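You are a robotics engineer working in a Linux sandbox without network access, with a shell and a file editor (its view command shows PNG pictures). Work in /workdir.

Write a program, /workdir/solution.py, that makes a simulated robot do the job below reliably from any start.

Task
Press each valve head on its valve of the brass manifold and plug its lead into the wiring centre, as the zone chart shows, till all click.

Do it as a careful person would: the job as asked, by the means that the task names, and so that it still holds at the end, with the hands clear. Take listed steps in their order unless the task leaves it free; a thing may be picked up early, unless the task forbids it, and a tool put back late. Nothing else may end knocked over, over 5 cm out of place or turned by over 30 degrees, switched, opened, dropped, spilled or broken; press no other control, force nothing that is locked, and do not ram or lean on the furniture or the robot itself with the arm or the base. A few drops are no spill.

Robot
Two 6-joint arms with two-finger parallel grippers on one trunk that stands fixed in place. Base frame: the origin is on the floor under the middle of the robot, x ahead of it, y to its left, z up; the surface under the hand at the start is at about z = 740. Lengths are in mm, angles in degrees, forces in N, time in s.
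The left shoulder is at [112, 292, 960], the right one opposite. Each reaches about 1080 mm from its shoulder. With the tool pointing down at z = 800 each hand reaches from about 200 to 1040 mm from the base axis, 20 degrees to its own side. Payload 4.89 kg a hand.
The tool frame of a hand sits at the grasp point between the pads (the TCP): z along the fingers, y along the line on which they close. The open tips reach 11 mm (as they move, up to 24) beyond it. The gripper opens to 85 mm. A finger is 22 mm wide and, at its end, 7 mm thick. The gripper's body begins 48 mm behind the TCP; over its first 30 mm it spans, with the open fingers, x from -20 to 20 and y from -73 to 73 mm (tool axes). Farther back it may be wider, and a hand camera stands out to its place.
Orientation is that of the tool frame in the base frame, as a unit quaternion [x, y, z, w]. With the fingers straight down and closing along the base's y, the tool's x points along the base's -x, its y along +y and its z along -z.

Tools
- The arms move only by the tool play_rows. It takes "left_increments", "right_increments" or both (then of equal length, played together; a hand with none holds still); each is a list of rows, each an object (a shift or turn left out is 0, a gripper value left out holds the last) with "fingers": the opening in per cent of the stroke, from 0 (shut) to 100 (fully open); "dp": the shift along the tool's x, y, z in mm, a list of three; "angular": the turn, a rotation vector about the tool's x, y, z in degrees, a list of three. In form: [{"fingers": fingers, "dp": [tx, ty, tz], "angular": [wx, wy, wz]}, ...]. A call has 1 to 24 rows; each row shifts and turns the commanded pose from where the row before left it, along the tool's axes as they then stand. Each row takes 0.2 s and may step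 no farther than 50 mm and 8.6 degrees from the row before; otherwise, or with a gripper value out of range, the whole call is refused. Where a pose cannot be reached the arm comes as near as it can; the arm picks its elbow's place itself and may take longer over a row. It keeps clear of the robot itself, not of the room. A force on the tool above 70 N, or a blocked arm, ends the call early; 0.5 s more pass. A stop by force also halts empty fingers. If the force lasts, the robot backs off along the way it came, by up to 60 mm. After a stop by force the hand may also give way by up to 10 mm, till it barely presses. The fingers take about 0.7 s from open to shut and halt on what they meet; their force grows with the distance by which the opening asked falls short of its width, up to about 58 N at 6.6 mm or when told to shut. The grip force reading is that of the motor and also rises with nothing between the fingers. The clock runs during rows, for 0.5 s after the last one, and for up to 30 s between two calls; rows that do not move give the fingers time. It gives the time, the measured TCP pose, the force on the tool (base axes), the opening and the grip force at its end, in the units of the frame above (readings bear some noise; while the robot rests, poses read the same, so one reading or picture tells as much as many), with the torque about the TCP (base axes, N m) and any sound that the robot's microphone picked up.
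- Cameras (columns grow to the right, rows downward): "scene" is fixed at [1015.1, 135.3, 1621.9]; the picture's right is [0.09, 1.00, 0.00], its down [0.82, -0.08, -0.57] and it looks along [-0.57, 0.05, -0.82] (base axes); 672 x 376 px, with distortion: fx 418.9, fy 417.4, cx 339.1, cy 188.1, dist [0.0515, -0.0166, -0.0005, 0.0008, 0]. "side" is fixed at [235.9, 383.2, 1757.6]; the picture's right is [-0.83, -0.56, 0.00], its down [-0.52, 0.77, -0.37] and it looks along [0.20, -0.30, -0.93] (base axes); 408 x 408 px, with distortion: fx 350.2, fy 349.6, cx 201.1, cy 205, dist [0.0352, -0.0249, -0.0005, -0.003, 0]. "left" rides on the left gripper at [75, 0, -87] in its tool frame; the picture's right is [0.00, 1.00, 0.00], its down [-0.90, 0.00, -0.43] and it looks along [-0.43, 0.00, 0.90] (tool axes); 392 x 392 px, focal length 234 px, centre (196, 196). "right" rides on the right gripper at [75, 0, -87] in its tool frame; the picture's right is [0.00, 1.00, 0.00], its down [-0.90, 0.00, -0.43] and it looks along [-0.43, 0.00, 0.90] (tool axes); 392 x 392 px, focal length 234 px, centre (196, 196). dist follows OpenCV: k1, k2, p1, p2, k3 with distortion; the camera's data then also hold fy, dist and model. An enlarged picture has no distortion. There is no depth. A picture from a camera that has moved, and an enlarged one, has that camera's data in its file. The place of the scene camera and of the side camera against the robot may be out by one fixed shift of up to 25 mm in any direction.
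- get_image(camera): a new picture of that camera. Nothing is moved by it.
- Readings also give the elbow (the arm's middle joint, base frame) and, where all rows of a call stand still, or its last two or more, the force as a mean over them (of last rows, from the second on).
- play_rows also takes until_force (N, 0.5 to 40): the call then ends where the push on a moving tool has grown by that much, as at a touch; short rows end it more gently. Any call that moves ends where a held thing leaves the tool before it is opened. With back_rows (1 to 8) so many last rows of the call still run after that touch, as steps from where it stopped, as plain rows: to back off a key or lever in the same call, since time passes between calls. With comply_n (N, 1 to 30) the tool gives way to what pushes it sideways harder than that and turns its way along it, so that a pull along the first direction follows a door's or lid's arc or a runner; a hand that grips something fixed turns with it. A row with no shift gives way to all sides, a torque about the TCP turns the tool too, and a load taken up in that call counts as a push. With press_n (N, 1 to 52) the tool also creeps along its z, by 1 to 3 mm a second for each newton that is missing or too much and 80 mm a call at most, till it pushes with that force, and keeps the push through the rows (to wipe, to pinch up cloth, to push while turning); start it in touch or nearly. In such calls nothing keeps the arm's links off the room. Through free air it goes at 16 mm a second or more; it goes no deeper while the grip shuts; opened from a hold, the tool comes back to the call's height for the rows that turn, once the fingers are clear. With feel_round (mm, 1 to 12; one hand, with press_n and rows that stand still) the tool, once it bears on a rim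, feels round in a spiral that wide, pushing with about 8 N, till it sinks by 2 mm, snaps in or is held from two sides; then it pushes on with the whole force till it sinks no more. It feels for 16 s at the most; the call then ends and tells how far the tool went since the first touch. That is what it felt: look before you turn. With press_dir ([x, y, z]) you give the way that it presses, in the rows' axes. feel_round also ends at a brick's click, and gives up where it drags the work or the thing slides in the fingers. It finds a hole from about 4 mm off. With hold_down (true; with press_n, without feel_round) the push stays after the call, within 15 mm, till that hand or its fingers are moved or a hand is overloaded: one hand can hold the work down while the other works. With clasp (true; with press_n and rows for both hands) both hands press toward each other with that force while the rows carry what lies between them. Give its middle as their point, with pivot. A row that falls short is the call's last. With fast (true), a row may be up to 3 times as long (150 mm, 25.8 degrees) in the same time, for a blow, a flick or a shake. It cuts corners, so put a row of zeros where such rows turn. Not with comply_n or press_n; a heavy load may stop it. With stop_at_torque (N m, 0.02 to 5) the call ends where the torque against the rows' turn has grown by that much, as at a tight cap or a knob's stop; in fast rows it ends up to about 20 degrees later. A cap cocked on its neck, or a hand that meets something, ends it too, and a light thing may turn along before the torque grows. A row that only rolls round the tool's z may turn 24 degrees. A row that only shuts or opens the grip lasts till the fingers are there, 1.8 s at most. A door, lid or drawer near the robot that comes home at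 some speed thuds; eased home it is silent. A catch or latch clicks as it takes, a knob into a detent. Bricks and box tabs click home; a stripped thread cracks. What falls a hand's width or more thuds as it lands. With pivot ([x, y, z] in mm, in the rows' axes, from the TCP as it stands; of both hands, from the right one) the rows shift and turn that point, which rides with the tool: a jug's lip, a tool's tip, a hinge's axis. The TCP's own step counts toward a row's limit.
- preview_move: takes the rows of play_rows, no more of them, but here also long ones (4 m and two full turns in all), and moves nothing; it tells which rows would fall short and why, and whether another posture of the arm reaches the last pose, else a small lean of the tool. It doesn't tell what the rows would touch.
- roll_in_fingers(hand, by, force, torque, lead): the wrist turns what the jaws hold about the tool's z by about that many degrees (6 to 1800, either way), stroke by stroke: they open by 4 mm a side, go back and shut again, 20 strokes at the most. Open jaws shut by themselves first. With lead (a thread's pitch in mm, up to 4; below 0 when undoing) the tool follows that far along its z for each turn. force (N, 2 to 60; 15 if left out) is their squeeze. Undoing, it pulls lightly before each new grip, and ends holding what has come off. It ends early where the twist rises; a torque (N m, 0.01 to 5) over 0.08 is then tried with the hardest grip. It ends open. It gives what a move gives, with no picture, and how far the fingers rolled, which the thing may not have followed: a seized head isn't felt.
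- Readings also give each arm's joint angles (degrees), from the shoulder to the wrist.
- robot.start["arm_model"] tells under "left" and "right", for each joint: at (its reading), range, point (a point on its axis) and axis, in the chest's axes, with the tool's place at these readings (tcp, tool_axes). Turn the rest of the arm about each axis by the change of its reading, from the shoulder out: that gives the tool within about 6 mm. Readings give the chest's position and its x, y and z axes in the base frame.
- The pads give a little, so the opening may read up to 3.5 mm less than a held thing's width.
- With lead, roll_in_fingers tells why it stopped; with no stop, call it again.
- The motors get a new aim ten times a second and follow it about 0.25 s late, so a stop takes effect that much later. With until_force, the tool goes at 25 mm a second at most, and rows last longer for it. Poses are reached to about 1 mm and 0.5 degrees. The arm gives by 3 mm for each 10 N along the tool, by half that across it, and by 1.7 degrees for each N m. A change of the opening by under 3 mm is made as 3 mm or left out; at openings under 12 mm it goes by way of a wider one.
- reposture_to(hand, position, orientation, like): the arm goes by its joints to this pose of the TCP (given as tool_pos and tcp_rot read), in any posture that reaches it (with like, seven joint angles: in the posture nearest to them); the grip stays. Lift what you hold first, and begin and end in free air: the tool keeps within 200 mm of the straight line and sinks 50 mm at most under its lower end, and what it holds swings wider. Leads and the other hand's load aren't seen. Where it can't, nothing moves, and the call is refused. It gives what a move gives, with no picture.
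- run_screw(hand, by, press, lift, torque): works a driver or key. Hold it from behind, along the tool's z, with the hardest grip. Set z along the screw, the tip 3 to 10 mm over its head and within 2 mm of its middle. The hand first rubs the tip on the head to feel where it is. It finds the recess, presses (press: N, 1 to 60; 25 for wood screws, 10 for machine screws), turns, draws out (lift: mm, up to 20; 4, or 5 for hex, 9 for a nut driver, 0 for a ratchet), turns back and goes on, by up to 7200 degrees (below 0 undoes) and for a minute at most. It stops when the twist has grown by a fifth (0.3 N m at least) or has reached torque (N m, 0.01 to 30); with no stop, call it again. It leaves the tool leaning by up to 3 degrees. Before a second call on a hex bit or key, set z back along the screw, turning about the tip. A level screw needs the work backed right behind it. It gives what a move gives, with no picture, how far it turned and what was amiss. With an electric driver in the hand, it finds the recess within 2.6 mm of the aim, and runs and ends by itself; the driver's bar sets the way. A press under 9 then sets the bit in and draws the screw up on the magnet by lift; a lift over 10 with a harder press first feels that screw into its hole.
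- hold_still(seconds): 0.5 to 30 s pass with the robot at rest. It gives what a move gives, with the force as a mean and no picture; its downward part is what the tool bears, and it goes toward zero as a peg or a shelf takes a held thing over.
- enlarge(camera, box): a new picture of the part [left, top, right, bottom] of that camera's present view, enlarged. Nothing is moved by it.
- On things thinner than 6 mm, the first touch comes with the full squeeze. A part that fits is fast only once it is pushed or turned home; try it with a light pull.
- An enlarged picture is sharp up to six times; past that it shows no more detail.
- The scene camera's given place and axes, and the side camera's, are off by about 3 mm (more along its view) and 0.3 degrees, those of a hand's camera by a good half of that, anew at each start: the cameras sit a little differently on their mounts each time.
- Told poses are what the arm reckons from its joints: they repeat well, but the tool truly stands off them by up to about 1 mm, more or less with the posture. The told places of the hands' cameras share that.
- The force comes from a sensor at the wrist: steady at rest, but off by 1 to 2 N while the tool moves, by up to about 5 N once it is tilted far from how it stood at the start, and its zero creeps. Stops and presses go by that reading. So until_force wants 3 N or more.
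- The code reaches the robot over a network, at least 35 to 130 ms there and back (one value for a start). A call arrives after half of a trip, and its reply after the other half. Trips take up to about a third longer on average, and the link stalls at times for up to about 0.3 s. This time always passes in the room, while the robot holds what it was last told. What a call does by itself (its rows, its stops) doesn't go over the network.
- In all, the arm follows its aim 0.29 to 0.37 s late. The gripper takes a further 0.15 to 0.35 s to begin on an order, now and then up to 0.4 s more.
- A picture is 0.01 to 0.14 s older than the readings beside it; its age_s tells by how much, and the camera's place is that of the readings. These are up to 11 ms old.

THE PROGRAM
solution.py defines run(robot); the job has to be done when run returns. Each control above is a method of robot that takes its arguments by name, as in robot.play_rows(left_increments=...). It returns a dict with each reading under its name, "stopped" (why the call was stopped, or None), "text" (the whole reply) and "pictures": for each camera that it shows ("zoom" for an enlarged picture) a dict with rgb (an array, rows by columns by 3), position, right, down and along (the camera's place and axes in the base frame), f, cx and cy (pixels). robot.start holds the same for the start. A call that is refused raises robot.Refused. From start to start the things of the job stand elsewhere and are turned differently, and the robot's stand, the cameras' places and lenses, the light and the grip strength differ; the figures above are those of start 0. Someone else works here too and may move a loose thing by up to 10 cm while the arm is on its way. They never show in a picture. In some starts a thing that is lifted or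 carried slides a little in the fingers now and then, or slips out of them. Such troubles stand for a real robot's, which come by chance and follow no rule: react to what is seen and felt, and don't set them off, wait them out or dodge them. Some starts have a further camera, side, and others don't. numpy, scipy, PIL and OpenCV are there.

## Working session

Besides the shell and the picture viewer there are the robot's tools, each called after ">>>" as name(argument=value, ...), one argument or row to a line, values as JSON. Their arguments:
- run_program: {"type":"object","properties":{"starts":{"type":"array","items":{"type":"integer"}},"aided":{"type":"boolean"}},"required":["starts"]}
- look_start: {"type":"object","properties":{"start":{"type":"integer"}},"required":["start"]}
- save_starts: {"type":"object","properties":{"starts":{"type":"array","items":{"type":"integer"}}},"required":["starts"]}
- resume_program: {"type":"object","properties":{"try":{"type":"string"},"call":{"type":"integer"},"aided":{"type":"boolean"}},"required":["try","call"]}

Start 0 reads:
t: 0.0
left_tool_pos: [549.4, 472.9, 1045.3]
left_tcp_rot: [0.001, 1.0, -0.001, -0.001]
left_contact_force: [0.0, 0.0, 0.0]
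left_torque: [0.0, 0.0, 0.0]
left_gripper_width: 85.2
left_gripper_force: 0.0
left_joint angles: [-22.0, -0.7, 0.0, 105.2, 104.3, 89.9, -22.1]
left_elbow: [57.9, 411.1, 1385.0]
right_tool_pos: [555.2, -79.9, 1063.6]
right_tcp_rot: [0.0, 1.0, 0.0, 0.001]
right_contact_force: [0.0, 0.0, 0.0]
right_torque: [0.0, 0.0, 0.0]
right_gripper_width: 85.2
right_gripper_force: 0.0
right_joint angles: [21.6, 13.5, 0.0, 86.5, 100.0, 90.0, 21.6]
right_elbow: [149.9, -377.0, 1373.0]
chest position: [-0.1, -0.1, 959.8]
chest axes: [[1.0, 0.0, 0.0], [0.0, 1.0, 0.0], [0.0, 0.0, 1.0]]
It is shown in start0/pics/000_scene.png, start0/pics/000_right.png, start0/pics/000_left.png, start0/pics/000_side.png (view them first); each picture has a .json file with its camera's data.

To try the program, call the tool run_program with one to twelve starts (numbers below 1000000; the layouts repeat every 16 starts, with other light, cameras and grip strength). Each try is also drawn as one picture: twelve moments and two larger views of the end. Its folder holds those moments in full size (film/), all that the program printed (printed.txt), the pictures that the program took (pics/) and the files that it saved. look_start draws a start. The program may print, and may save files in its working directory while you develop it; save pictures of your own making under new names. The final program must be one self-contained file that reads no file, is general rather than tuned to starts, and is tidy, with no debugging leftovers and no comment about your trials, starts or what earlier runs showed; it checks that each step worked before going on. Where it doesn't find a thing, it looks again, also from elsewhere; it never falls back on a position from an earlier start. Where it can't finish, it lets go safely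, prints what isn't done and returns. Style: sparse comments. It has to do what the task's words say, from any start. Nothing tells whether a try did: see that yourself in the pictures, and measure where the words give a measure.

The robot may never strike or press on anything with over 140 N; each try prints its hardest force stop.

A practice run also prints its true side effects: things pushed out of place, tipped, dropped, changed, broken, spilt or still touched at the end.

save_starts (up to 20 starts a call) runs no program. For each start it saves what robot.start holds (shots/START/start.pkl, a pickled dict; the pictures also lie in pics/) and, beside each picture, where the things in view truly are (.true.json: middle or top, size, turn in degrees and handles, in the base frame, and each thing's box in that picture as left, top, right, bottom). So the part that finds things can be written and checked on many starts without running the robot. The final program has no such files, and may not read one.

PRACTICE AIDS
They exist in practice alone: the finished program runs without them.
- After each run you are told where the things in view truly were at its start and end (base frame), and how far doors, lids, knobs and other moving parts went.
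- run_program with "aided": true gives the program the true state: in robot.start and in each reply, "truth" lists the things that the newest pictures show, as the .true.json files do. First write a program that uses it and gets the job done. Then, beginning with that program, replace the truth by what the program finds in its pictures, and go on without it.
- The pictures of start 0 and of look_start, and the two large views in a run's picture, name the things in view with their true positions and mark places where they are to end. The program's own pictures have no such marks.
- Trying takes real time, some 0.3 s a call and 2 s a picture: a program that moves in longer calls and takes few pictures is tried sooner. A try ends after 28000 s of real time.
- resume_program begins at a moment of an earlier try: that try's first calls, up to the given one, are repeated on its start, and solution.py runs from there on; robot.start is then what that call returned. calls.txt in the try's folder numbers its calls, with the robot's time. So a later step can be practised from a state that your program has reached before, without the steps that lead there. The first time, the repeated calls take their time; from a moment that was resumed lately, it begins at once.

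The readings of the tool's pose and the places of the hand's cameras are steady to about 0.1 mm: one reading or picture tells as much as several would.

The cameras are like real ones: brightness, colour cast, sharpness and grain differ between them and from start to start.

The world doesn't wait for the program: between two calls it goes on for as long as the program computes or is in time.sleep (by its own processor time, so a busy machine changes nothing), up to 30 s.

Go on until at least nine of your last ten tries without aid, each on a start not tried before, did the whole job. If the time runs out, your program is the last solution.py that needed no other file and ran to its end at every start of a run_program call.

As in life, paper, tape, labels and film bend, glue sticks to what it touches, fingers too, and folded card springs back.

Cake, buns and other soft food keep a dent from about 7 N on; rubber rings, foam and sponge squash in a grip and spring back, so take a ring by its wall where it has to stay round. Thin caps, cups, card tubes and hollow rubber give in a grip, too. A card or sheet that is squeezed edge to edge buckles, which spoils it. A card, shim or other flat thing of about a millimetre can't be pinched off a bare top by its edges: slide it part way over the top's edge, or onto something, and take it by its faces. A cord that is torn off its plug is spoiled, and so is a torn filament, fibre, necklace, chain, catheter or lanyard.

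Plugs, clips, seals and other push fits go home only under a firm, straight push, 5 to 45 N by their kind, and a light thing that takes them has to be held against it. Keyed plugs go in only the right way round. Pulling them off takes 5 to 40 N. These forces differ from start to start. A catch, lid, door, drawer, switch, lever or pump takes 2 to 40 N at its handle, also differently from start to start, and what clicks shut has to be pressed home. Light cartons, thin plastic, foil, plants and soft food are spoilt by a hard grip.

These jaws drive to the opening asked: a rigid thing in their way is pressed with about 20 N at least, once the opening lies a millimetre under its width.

```bash
cd /workdir; ls -laR . | head -50; for f in start0/pics/*.json; do echo $f; cat $f; echo; done; nproc; free -g; python3 -V
```

```text
.:
total 16
drwxr-xr-x  4 agent agent 4096 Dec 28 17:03 .
drwxr-xr-x 22 root  root  4096 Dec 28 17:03 ..
drwxr-xr-x  2 agent agent 4096 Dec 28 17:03 pics
drwxr-xr-x  3 agent agent 4096 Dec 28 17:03 start0

./pics:
total 8
drwxr-xr-x 2 agent agent 4096 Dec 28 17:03 .
drwxr-xr-x 4 agent agent 4096 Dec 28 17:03 ..

./start0:
total 12
drwxr-xr-x 3 agent agent 4096 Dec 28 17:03 .
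drwxr-xr-x 4 agent agent 4096 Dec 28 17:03 ..
drwxr-xr-x 2 agent agent 4096 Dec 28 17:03 pics

./start0/pics:
total 1104
drwxr-xr-x 2 agent agent   4096 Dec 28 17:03 .
drwxr-xr-x 3 agent agent   4096 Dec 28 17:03 ..
-rw-r--r-- 1 agent agent    195 Jan  1  1970 000_left.json
-rw-r--r-- 1 agent agent 242604 Jan  1  1970 000_left.png
-rw-r--r-- 1 agent agent    193 Jan  1  1970 000_right.json
-rw-r--r-- 1 agent agent 217133 Jan  1  1970 000_right.png
-rw-r--r-- 1 agent agent    275 Jan  1  1970 000_scene.json
-rw-r--r-- 1 agent agent 363686 Jan  1  1970 000_scene.png
-rw-r--r-- 1 agent agent    275 Jan  1  1970 000_side.json
-rw-r--r-- 1 agent agent 271559 Jan  1  1970 000_side.png
start0/pics/000_left.json
{"position": [474.5, 472.9, 1132.7], "right": [0.0011, 1.0, -0.0011], "down": [0.9034, -0.0005, 0.4287], "along": [0.4287, -0.0015, -0.9034], "f": 233.5, "cx": 196.0, "cy": 196.0, "age_s": 0.034}
start0/pics/000_right.json
{"position": [479.6, -80.2, 1151.6], "right": [0.0001, 1.0, 0.0009], "down": [0.9024, -0.0005, 0.4308], "along": [0.4308, 0.0009, -0.9024], "f": 233.5, "cx": 196.0, "cy": 196.0, "age_s": 0.051}
start0/pics/000_scene.json
{"position": [1015.1, 135.3, 1621.9], "right": [0.0939, 0.9956, 0.0], "down": [0.8195, -0.0773, -0.5679], "along": [-0.5653, 0.0533, -0.8231], "f": 418.9, "cx": 339.1, "cy": 188.1, "fy": 417.4, "dist": [0.0515, -0.0166, -0.0005, 0.0008, 0], "model": "radial", "age_s": 0.086}
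start0/pics/000_side.json
{"position": [235.9, 383.2, 1757.6], "right": [-0.8304, -0.5572, 0.0], "down": [-0.5187, 0.773, -0.3654], "along": [0.2036, -0.3034, -0.9309], "f": 350.2, "cx": 201.1, "cy": 205.0, "fy": 349.6, "dist": [0.0352, -0.0249, -0.0005, -0.003, 0], "model": "radial", "age_s": 0.097}
2
               total        used        free      shared  buff/cache   available
Mem:               3           0           3           0           0           3
Swap:              0           0           0
Python 3.13.15
```

View /workdir/start0/pics/000_scene.png

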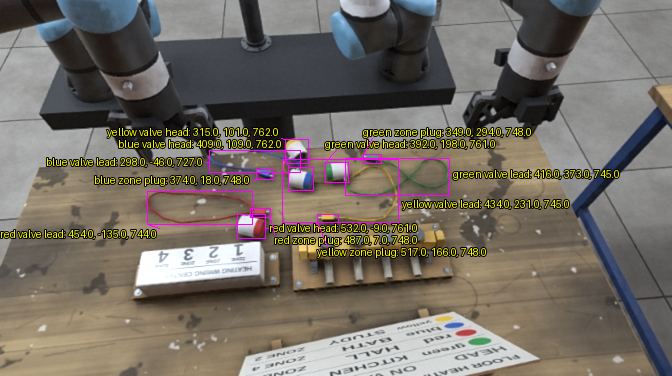

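View /workdir/start0/pics/000_right.png

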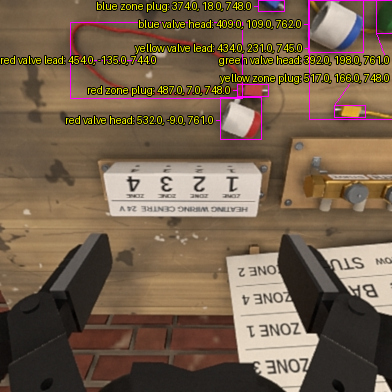

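View /workdir/start0/pics/000_left.png

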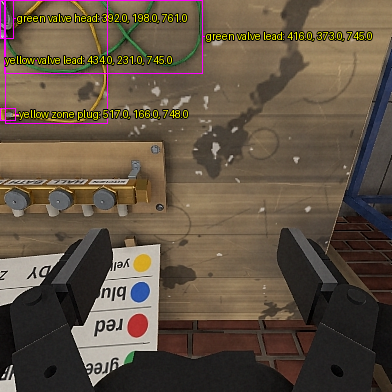

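View /workdir/start0/pics/000_side.png

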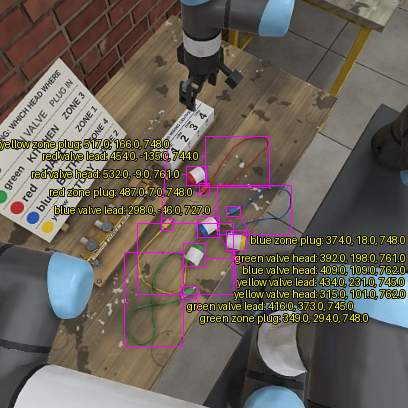

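>>> save_starts(
  starts=[0,1,2,3,4,5,6,7,8,9,10,11,12,13,14,15],
)

```text
shots/0: start.pkl, pics/000_scene.true.json, pics/000_right.true.json, pics/000_left.true.json, pics/000_side.true.json
shots/1: start.pkl, pics/000_scene.true.json, pics/000_right.true.json, pics/000_left.true.json, pics/000_side.true.json
shots/2: start.pkl, pics/000_scene.true.json, pics/000_right.true.json, pics/000_left.true.json, pics/000_side.true.json
shots/3: start.pkl, pics/000_scene.true.json, pics/000_right.true.json, pics/000_left.true.json, pics/000_side.true.json
shots/4: start.pkl, pics/000_scene.true.json, pics/000_right.true.json, pics/000_left.true.json, pics/000_side.true.json
shots/5: start.pkl, pics/000_scene.true.json, pics/000_right.true.json, pics/000_left.true.json, pics/000_side.true.json
shots/6: start.pkl, pics/000_scene.true.json, pics/000_right.true.json, pics/000_left.true.json, pics/000_side.true.json
shots/7: start.pkl, pics/000_scene.true.json, pics/000_right.true.json, pics/000_left.true.json, pics/000_side.true.json
shots/8: start.pkl, pics/000_scene.true.json, pics/000_right.true.json, pics/000_left.true.json, pics/000_side.true.json
shots/9: start.pkl, pics/000_scene.true.json, pics/000_right.true.json, pics/000_left.true.json, pics/000_side.true.json
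shots/10: start.pkl, pics/000_scene.true.json, pics/000_right.true.json, pics/000_left.true.json, pics/000_side.true.json
shots/11: start.pkl, pics/000_scene.true.json, pics/000_right.true.json, pics/000_left.true.json, pics/000_side.true.json
shots/12: start.pkl, pics/000_scene.true.json, pics/000_right.true.json, pics/000_left.true.json, pics/000_side.true.json
shots/13: start.pkl, pics/000_scene.true.json, pics/000_right.true.json, pics/000_left.true.json, pics/000_side.true.json
shots/14: start.pkl, pics/000_scene.true.json, pics/000_right.true.json, pics/000_left.true.json, pics/000_side.true.json
shots/15: start.pkl, pics/000_scene.true.json, pics/000_right.true.json, pics/000_left.true.json, pics/000_side.true.json
```

```bash
cd /workdir; ls -R shots | head -40; cat shots/0/pics/*scene*.true.json; python3 -c "
import cv2, scipy, numpy, PIL; print(cv2.__version__, scipy.__version__, numpy.__version__, PIL.__version__)"; pip list 2>/dev/null; fc-list | head -30
```

```text
shots:
0
1
10
11
12
13
14
15
2
3
4
5
6
7
8
9

shots/0:
pics
start.pkl

shots/0/pics:
000_left.json
000_left.png
000_left.true.json
000_right.json
000_right.png
000_right.true.json
000_scene.json
000_scene.png
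000_scene.true.json
000_side.json
000_side.png
000_side.true.json

shots/1:
pics
start.pkl

{"time_s": 0.0, "things": [{"name": "green valve lead", "centre": [416.0, 373.0, 745.0], "corners": [[373.0, 473.0, 742.0], [419.0, 217.0, 756.0], [445.0, 227.0, 751.0], [436.0, 470.0, 742.0]], "top_z": 756.0, "box": [345, 158, 449, 195]}, {"name": "green valve head", "centre": [392.0, 198.0, 761.0], "size": [43.0, 43.0, 52.0], "yaw": 1.0, "tilt": 91, "foot_top_z": [736.0, 787.0], "box": [325, 162, 348, 182]}, {"name": "green zone plug", "centre": [349.0, 294.0, 748.0], "size": [16.0, 16.0, 48.0], "yaw": 159.0, "tilt": 90, "foot_top_z": [740.0, 756.0], "box": [363, 154, 381, 163]}, {"name": "red valve lead", "centre": [454.0, -135.0, 744.0], "corners": [[405.0, -250.0, 742.0], [441.0, -257.0, 744.0], [499.0, -16.0, 756.0], [464.0, -18.0, 750.0]], "top_z": 756.0, "box": [147, 191, 252, 224]}, {"name": "red valve head", "centre": [532.0, -9.0, 761.0], "size": [43.0, 43.0, 52.0], "yaw": 158.0, "tilt": 90, "foot_top_z": [736.0, 787.0], "box": [237, 214, 265, 238]}, {"name": "red zone plug", "centre": [487.0, 7.0, 748.0], "size": [16.0, 16.0, 48.0], "yaw": -2.0, "tilt": 90, "foot_top_z": [740.0, 756.0], "box": [250, 208, 270, 217]}, {"name": "blue valve lead", "centre": [298.0, -46.0, 727.0], "corners": [[235.0, -124.0, 672.0], [271.0, -140.0, 730.0], [376.0, 103.0, 764.0], [363.0, 105.0, 766.0]], "top_z": 769.0, "box": [209, 150, 300, 172]}, {"name": "blue valve head", "centre": [409.0, 109.0, 762.0], "size": [43.0, 43.0, 52.0], "yaw": -21.0, "tilt": 90, "foot_top_z": [738.0, 785.0], "box": [288, 167, 313, 190]}, {"name": "blue zone plug", "centre": [374.0, 18.0, 748.0], "size": [16.0, 16.0, 48.0], "yaw": -28.0, "tilt": 90, "foot_top_z": [740.0, 756.0], "box": [256, 169, 273, 179]}, {"name":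 "yellow valve lead", "centre": [434.0, 231.0, 745.0], "corners": [[347.0, 73.0, 763.0], [371.0, 69.0, 755.0], [524.0, 301.0, 742.0], [389.0, 325.0, 742.0]], "top_z": 763.0, "box": [282, 159, 398, 222]}, {"name": "yellow valve head", "centre": [315.0, 101.0, 762.0], "size": [43.0, 43.0, 52.0], "yaw": 114.0, "tilt": 90, "foot_top_z": [739.0, 784.0], "box": [285, 139, 308, 163]}, {"name": "yellow zone plug", "centre": [517.0, 166.0, 748.0], "size": [16.0, 16.0, 48.0], "yaw": 175.0, "tilt": 90, "foot_top_z": [740.0, 756.0], "box": [317, 214, 338, 222]}]}4.12.0 1.16.1 2.3.5 12.3.0bash: fc-list: command not found
```

```bash
cd /workdir; mkdir -p tmp; cat > tmp/m.py <<'E'
import cv2, numpy as np, pickle, json
for k in range(4):
    ims=[cv2.resize(cv2.imread(f'shots/{s}/pics/000_scene.png'),None,fx=1.3,fy=1.3,interpolation=cv2.INTER_CUBIC) for s in range(4*k,4*k+4)]
    print([i.shape for i in ims])
    H=max(i.shape[0] for i in ims);W=max(i.shape[1] for i in ims)
    ims=[cv2.copyMakeBorder(i,0,H-i.shape[0],0,W-i.shape[1],0) for i in ims]
    cv2.imwrite(f'tmp/scenes{k}.png',np.vstack([np.hstack(ims[:2]),np.hstack(ims[2:])]))
d=pickle.load(open('shots/0/start.pkl','rb'))
for k,v in d.items():
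    if k!='pictures': print(k,v)
for s in range(16):
    d=pickle.load(open(f'shots/{s}/start.pkl','rb'))
    print(s,d['left_tool_pos'],d['right_tool_pos'],d['chest position'],{k:(v['rgb'].shape,round(v['f']),v['position']) for k,v in d['pictures'].items()})
E
python3 tmp/m.py
```

```text
[(489, 874, 3), (489, 874, 3), (489, 874, 3), (489, 874, 3)]
[(489, 874, 3), (489, 874, 3), (489, 874, 3), (489, 874, 3)]
[(489, 874, 3), (489, 874, 3), (489, 874, 3), (489, 874, 3)]
[(489, 874, 3), (489, 874, 3), (489, 874, 3), (489, 874, 3)]
stopped None
text t: 0.0
left_tool_pos: [549.4, 472.9, 1045.3]
left_tcp_rot: [0.001, 1.0, -0.001, -0.001]
left_contact_force: [0.0, 0.0, 0.0]
left_torque: [0.0, 0.0, 0.0]
left_gripper_width: 85.2
left_gripper_force: 0.0
left_joint angles: [-22.0, -0.7, 0.0, 105.2, 104.3, 89.9, -22.1]
left_elbow: [57.9, 411.1, 1385.0]
right_tool_pos: [555.2, -79.9, 1063.6]
right_tcp_rot: [0.0, 1.0, 0.0, 0.001]
right_contact_force: [0.0, 0.0, 0.0]
right_torque: [0.0, 0.0, 0.0]
right_gripper_width: 85.2
right_gripper_force: 0.0
right_joint angles: [21.6, 13.5, 0.0, 86.5, 100.0, 90.0, 21.6]
right_elbow: [149.9, -377.0, 1373.0]
chest position: [-0.1, -0.1, 959.8]
chest axes: [[1.0, 0.0, 0.0], [0.0, 1.0, 0.0], [0.0, 0.0, 1.0]]
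t 0.0
left_tool_pos [549.4, 472.9, 1045.3]
left_tcp_rot [0.001, 1.0, -0.001, -0.001]
left_contact_force [0.0, 0.0, 0.0]
left_torque [0.0, 0.0, 0.0]
left_gripper_width 85.2
left_gripper_force 0.0
left_joint angles [-22.0, -0.7, 0.0, 105.2, 104.3, 89.9, -22.1]
left_elbow [57.9, 411.1, 1385.0]
right_tool_pos [555.2, -79.9, 1063.6]
right_tcp_rot [0.0, 1.0, 0.0, 0.001]
right_contact_force [0.0, 0.0, 0.0]
right_torque [0.0, 0.0, 0.0]
right_gripper_width 85.2
right_gripper_force 0.0
right_joint angles [21.6, 13.5, 0.0, 86.5, 100.0, 90.0, 21.6]
right_elbow [149.9, -377.0, 1373.0]
chest position [-0.1, -0.1, 959.8]
chest axes [[1.0, 0.0, 0.0], [0.0, 1.0, 0.0], [0.0, 0.0, 1.0]]
arm_model {'left': {'at': [-21.99, -0.74, 0.0, 105.16, 104.31, 89.95, -22.06], 'range': [[-170.0, 170.0], [-95.0, 112.0], [0.0, 0.0], [2.0, 164.0], [-66.0, 273.0], [-170.0, 170.0], [-175.0, 175.0]], 'point': [[60.0, 420.0, 0.0], [111.7, 292.0, 0.0], [111.7, 292.0, 0.0], [57.5, 411.4, 425.0], [409.6, 553.6, 327.4], [457.1, 435.9, 327.4], [549.7, 473.1, 227.2]], 'axis': [[0.0, 0.0, -1.0], [-0.3744, 0.9272, 0.0], [0.0, 0.0, 0.0], [-0.3744, 0.9272, 0.0], [0.3744, -0.9272, 0.0], [0.9272, 0.3744, -0.0018], [0.0013, 0.0015, 1.0]], 'slides': [False, False, False, False, False, False, False], 'tcp': [549.5, 472.9, 85.1], 'tool_axes': [[-1.0, 0.0013, 0.0013], [0.0013, 1.0, -0.0015], [-0.0013, -0.0015, -1.0]]}, 'right': {'at': [21.6, 13.48, 0.0, 86.45, 99.99, 89.99, 21.61], 'range': [[-170.0, 170.0], [-95.0, 112.0], [0.0, 0.0], [2.0, 164.0], [-66.0, 273.0], [-170.0, 170.0], [-175.0, 175.0]], 'point': [[60.0, -420.0, 0.0], [9.2, -291.7, 0.0], [9.2, -291.7, 0.0], [149.6, -377.0, 413.3], [508.6, -234.9, 345.7], [461.8, -116.8, 345.7], [554.9, -80.0, 245.8]], 'axis': [[0.0, 0.0, 1.0], [-0.3681, 0.9298, 0.0], [0.0, 0.0, 0.0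], [-0.3681, 0.9298, 0.0], [0.3681, -0.9298, 0.0], [-0.9298, -0.3681, -0.001], [0.0009, 0.0005, -1.0]], 'slides': [False, False, False, False, False, False, False], 'tcp': [555.0, -79.9, 103.7], 'tool_axes': [[-1.0, 0.0003, -0.0009], [0.0003, 1.0, 0.0005], [0.0009, 0.0005, -1.0]]}}
0 [549.4, 472.9, 1045.3] [555.2, -79.9, 1063.6] [-0.1, -0.1, 959.8] {'scene': ((376, 672, 3), 419, array([1015.1,  135.3, 1621.9])), 'right': ((392, 392, 3), 234, array([ 479.6,  -80.2, 1151.6])), 'left': ((392, 392, 3), 234, array([ 474.5,  472.9, 1132.7])), 'side': ((408, 408, 3), 350, array([ 235.9,  383.2, 1757.6]))}
1 [561.6, 306.6, 1042.0] [515.6, -219.7, 1090.9] [0.1, 0.1, 959.9] {'scene': ((376, 672, 3), 419, array([ 671. , -553.9, 1525.2])), 'right': ((392, 392, 3), 234, array([ 440.7, -220.4, 1178.6])), 'left': ((392, 392, 3), 234, array([ 486.8,  306.4, 1129.2])), 'side': ((408, 408, 3), 551, array([  82.5,  115.1, 2033.5]))}
2 [493.4, 266.2, 1120.0] [552.9, -88.4, 1069.0] [0.0, -0.0, 960.0] {'scene': ((376, 672, 3), 488, array([  88.1, -301.9, 1585.1])), 'right': ((392, 392, 3), 234, array([ 478.1,  -88.1, 1157. ])), 'left': ((392, 392, 3), 234, array([ 418.4,  266.7, 1207.4])), 'side': ((408, 408, 3), 534, array([ 147. ,  126.5, 2080. ]))}
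3 [563.4, 221.9, 1114.8] [617.1, -162.4, 1068.1] [-0.1, 0.0, 960.0] {'scene': ((376, 672, 3), 384, array([1028.9,  -61.9, 1655.8])), 'right': ((392, 392, 3), 234, array([ 542.5, -163.1, 1155.9])), 'left': ((392, 392, 3), 234, array([ 488.4,  222.5, 1202.4])), 'side': ((408, 408, 3), 313, array([ 417.1,   79.3, 1812.1]))}
4 [538.1, 156.4, 1086.4] [682.3, -308.6, 1044.0] [0.1, 0.1, 960.1] {'scene': ((376, 672, 3), 474, array([  75.3,  613.3, 1319.1])), 'right': ((392, 392, 3), 234, array([ 606.9, -308.2, 1131.9])), 'left': ((392, 392, 3), 234, array([ 462.7,  156.5, 1174. ])), 'side': ((408, 408, 3), 325, array([ 173.1, -154.7, 1698.3]))}
5 [512.1, 228.3, 1076.8] [666.7, -297.8, 1015.9] [0.0, -0.2, 959.8] {'scene': ((376, 672, 3), 500, array([  59.1,  617.9, 1400.2])), 'right': ((392, 392, 3), 234, array([ 591.3, -297.7, 1103.7])), 'left': ((392, 392, 3), 234, array([ 436.3,  228.2, 1164.4])), 'side': ((408, 408, 3), 358, array([ 348.8, -163.9, 1770.2]))}
6 [536.2, 163.8, 1067.5] [585.6, -293.6, 1110.8] [0.2, -0.1, 960.2] {'scene': ((376, 672, 3), 500, array([  85.7,  580.8, 1430.2])), 'right': ((392, 392, 3), 234, array([ 510.6, -294.1, 1198.4])), 'left': ((392, 392, 3), 234, array([ 461.3,  163.4, 1154.9])), 'side': ((408, 408, 3), 406, array([ 163.1,  -84. , 1740.4]))}
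7 [571.3, 260.0, 1113.9] [604.4, -239.9, 1032.6] [0.1, -0.0, 960.1] {'scene': ((376, 672, 3), 500, array([ 296.8,  635.4, 1452.5])), 'right': ((392, 392, 3), 234, array([ 528.5, -240.2, 1120.5])), 'left': ((392, 392, 3), 234, array([ 495.8,  259.5, 1201.4])), 'side': ((408, 408, 3), 371, array([ 164. , -208.1, 1720.1]))}
8 [515.9, 386.2, 1048.0] [565.8, -177.5, 1103.1] [-0.1, 0.1, 960.0] {'scene': ((376, 672, 3), 490, array([ 217.1, -626.8, 1410.5])), 'right': ((392, 392, 3), 234, array([ 490.6, -177.8, 1191.1])), 'left': ((392, 392, 3), 234, array([ 440.8,  385.9, 1135.5])), 'side': ((408, 408, 3), 413, array([ 129. ,   11.5, 1738.9]))}
9 [615.8, 452.3, 1020.3] [554.9, -81.3, 1111.2] [-0.0, 0.0, 959.9] {'scene': ((376, 672, 3), 384, array([ 929.3, -319.9, 1485.3])), 'right': ((392, 392, 3), 234, array([ 480.2,  -81.5, 1199. ])), 'left': ((392, 392, 3), 234, array([ 541.2,  452.6, 1107.9])), 'side': ((408, 408, 3), 349, array([ 198.4, -688.6, 1112.6]))}
10 [540.9, 309.6, 1035.1] [534.0, -170.3, 1118.9] [-0.0, -0.0, 960.1] {'scene': ((376, 672, 3), 454, array([ 887.9,  139.8, 1532.1])), 'right': ((392, 392, 3), 234, array([ 459. , -171. , 1206.9])), 'left': ((392, 392, 3), 234, array([ 466.1,  309.4, 1122.6])), 'side': ((408, 408, 3), 447, array([ 190.7,  247.1, 1730.3]))}
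11 [545.6, 128.7, 1078.5] [658.5, -466.7, 1102.6] [-0.2, 0.0, 960.0] {'scene': ((376, 672, 3), 500, array([ 248.3,  915.8, 1611.9])), 'right': ((392, 392, 3), 234, array([ 583.2, -466. , 1190.4])), 'left': ((392, 392, 3), 234, array([ 470. ,  128.9, 1166. ])), 'side': ((408, 408, 3), 321, array([ 199.1, -185.8, 1802.6]))}
12 [617.4, 166.4, 1015.3] [517.0, -216.2, 1116.7] [-0.2, 0.0, 960.0] {'scene': ((376, 672, 3), 400, array([ 941. , -372.5, 1519.6])), 'right': ((392, 392, 3), 234, array([ 442.3, -216.2, 1204.7])), 'left': ((392, 392, 3), 234, array([ 542.6,  166.6, 1102.6])), 'side': ((408, 408, 3), 416, array([ 176. ,  -54.6, 1731.7]))}
13 [493.9, 340.2, 1057.1] [550.6, -103.7, 1061.6] [0.0, 0.1, 960.1] {'scene': ((376, 672, 3), 500, array([ 301.7, -592.9, 1414.8])), 'right': ((392, 392, 3), 234, array([ 475.6, -104.3, 1149.4])), 'left': ((392, 392, 3), 234, array([ 419. ,  340. , 1144.3])), 'side': ((408, 408, 3), 551, array([ -23.1,  210.9, 2029. ]))}
14 [548.8, 255.9, 1018.1] [569.6, -258.5, 1096.4] [-0.0, -0.1, 959.9] {'scene': ((376, 672, 3), 500, array([ 120.5, 1015.2, 1507.4])), 'right': ((392, 392, 3), 234, array([ 494.4, -258.4, 1184.2])), 'left': ((392, 392, 3), 234, array([ 473.2,  255.6, 1105.5])), 'side': ((408, 408, 3), 313, array([ 422.9,  -73.8, 1771.2]))}
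15 [519.3, 212.3, 1074.8] [519.0, -212.0, 1062.1] [0.0, -0.1, 959.9] {'scene': ((376, 672, 3), 500, array([-152.4, 1110. , 1941.7])), 'right': ((392, 392, 3), 234, array([ 443.7, -211.3, 1150.4])), 'left': ((392, 392, 3), 234, array([ 443.8,  212.7, 1162.1])), 'side': ((408, 408, 3), 418, array([ 341.3,  -12.3, 1799. ]))}
```

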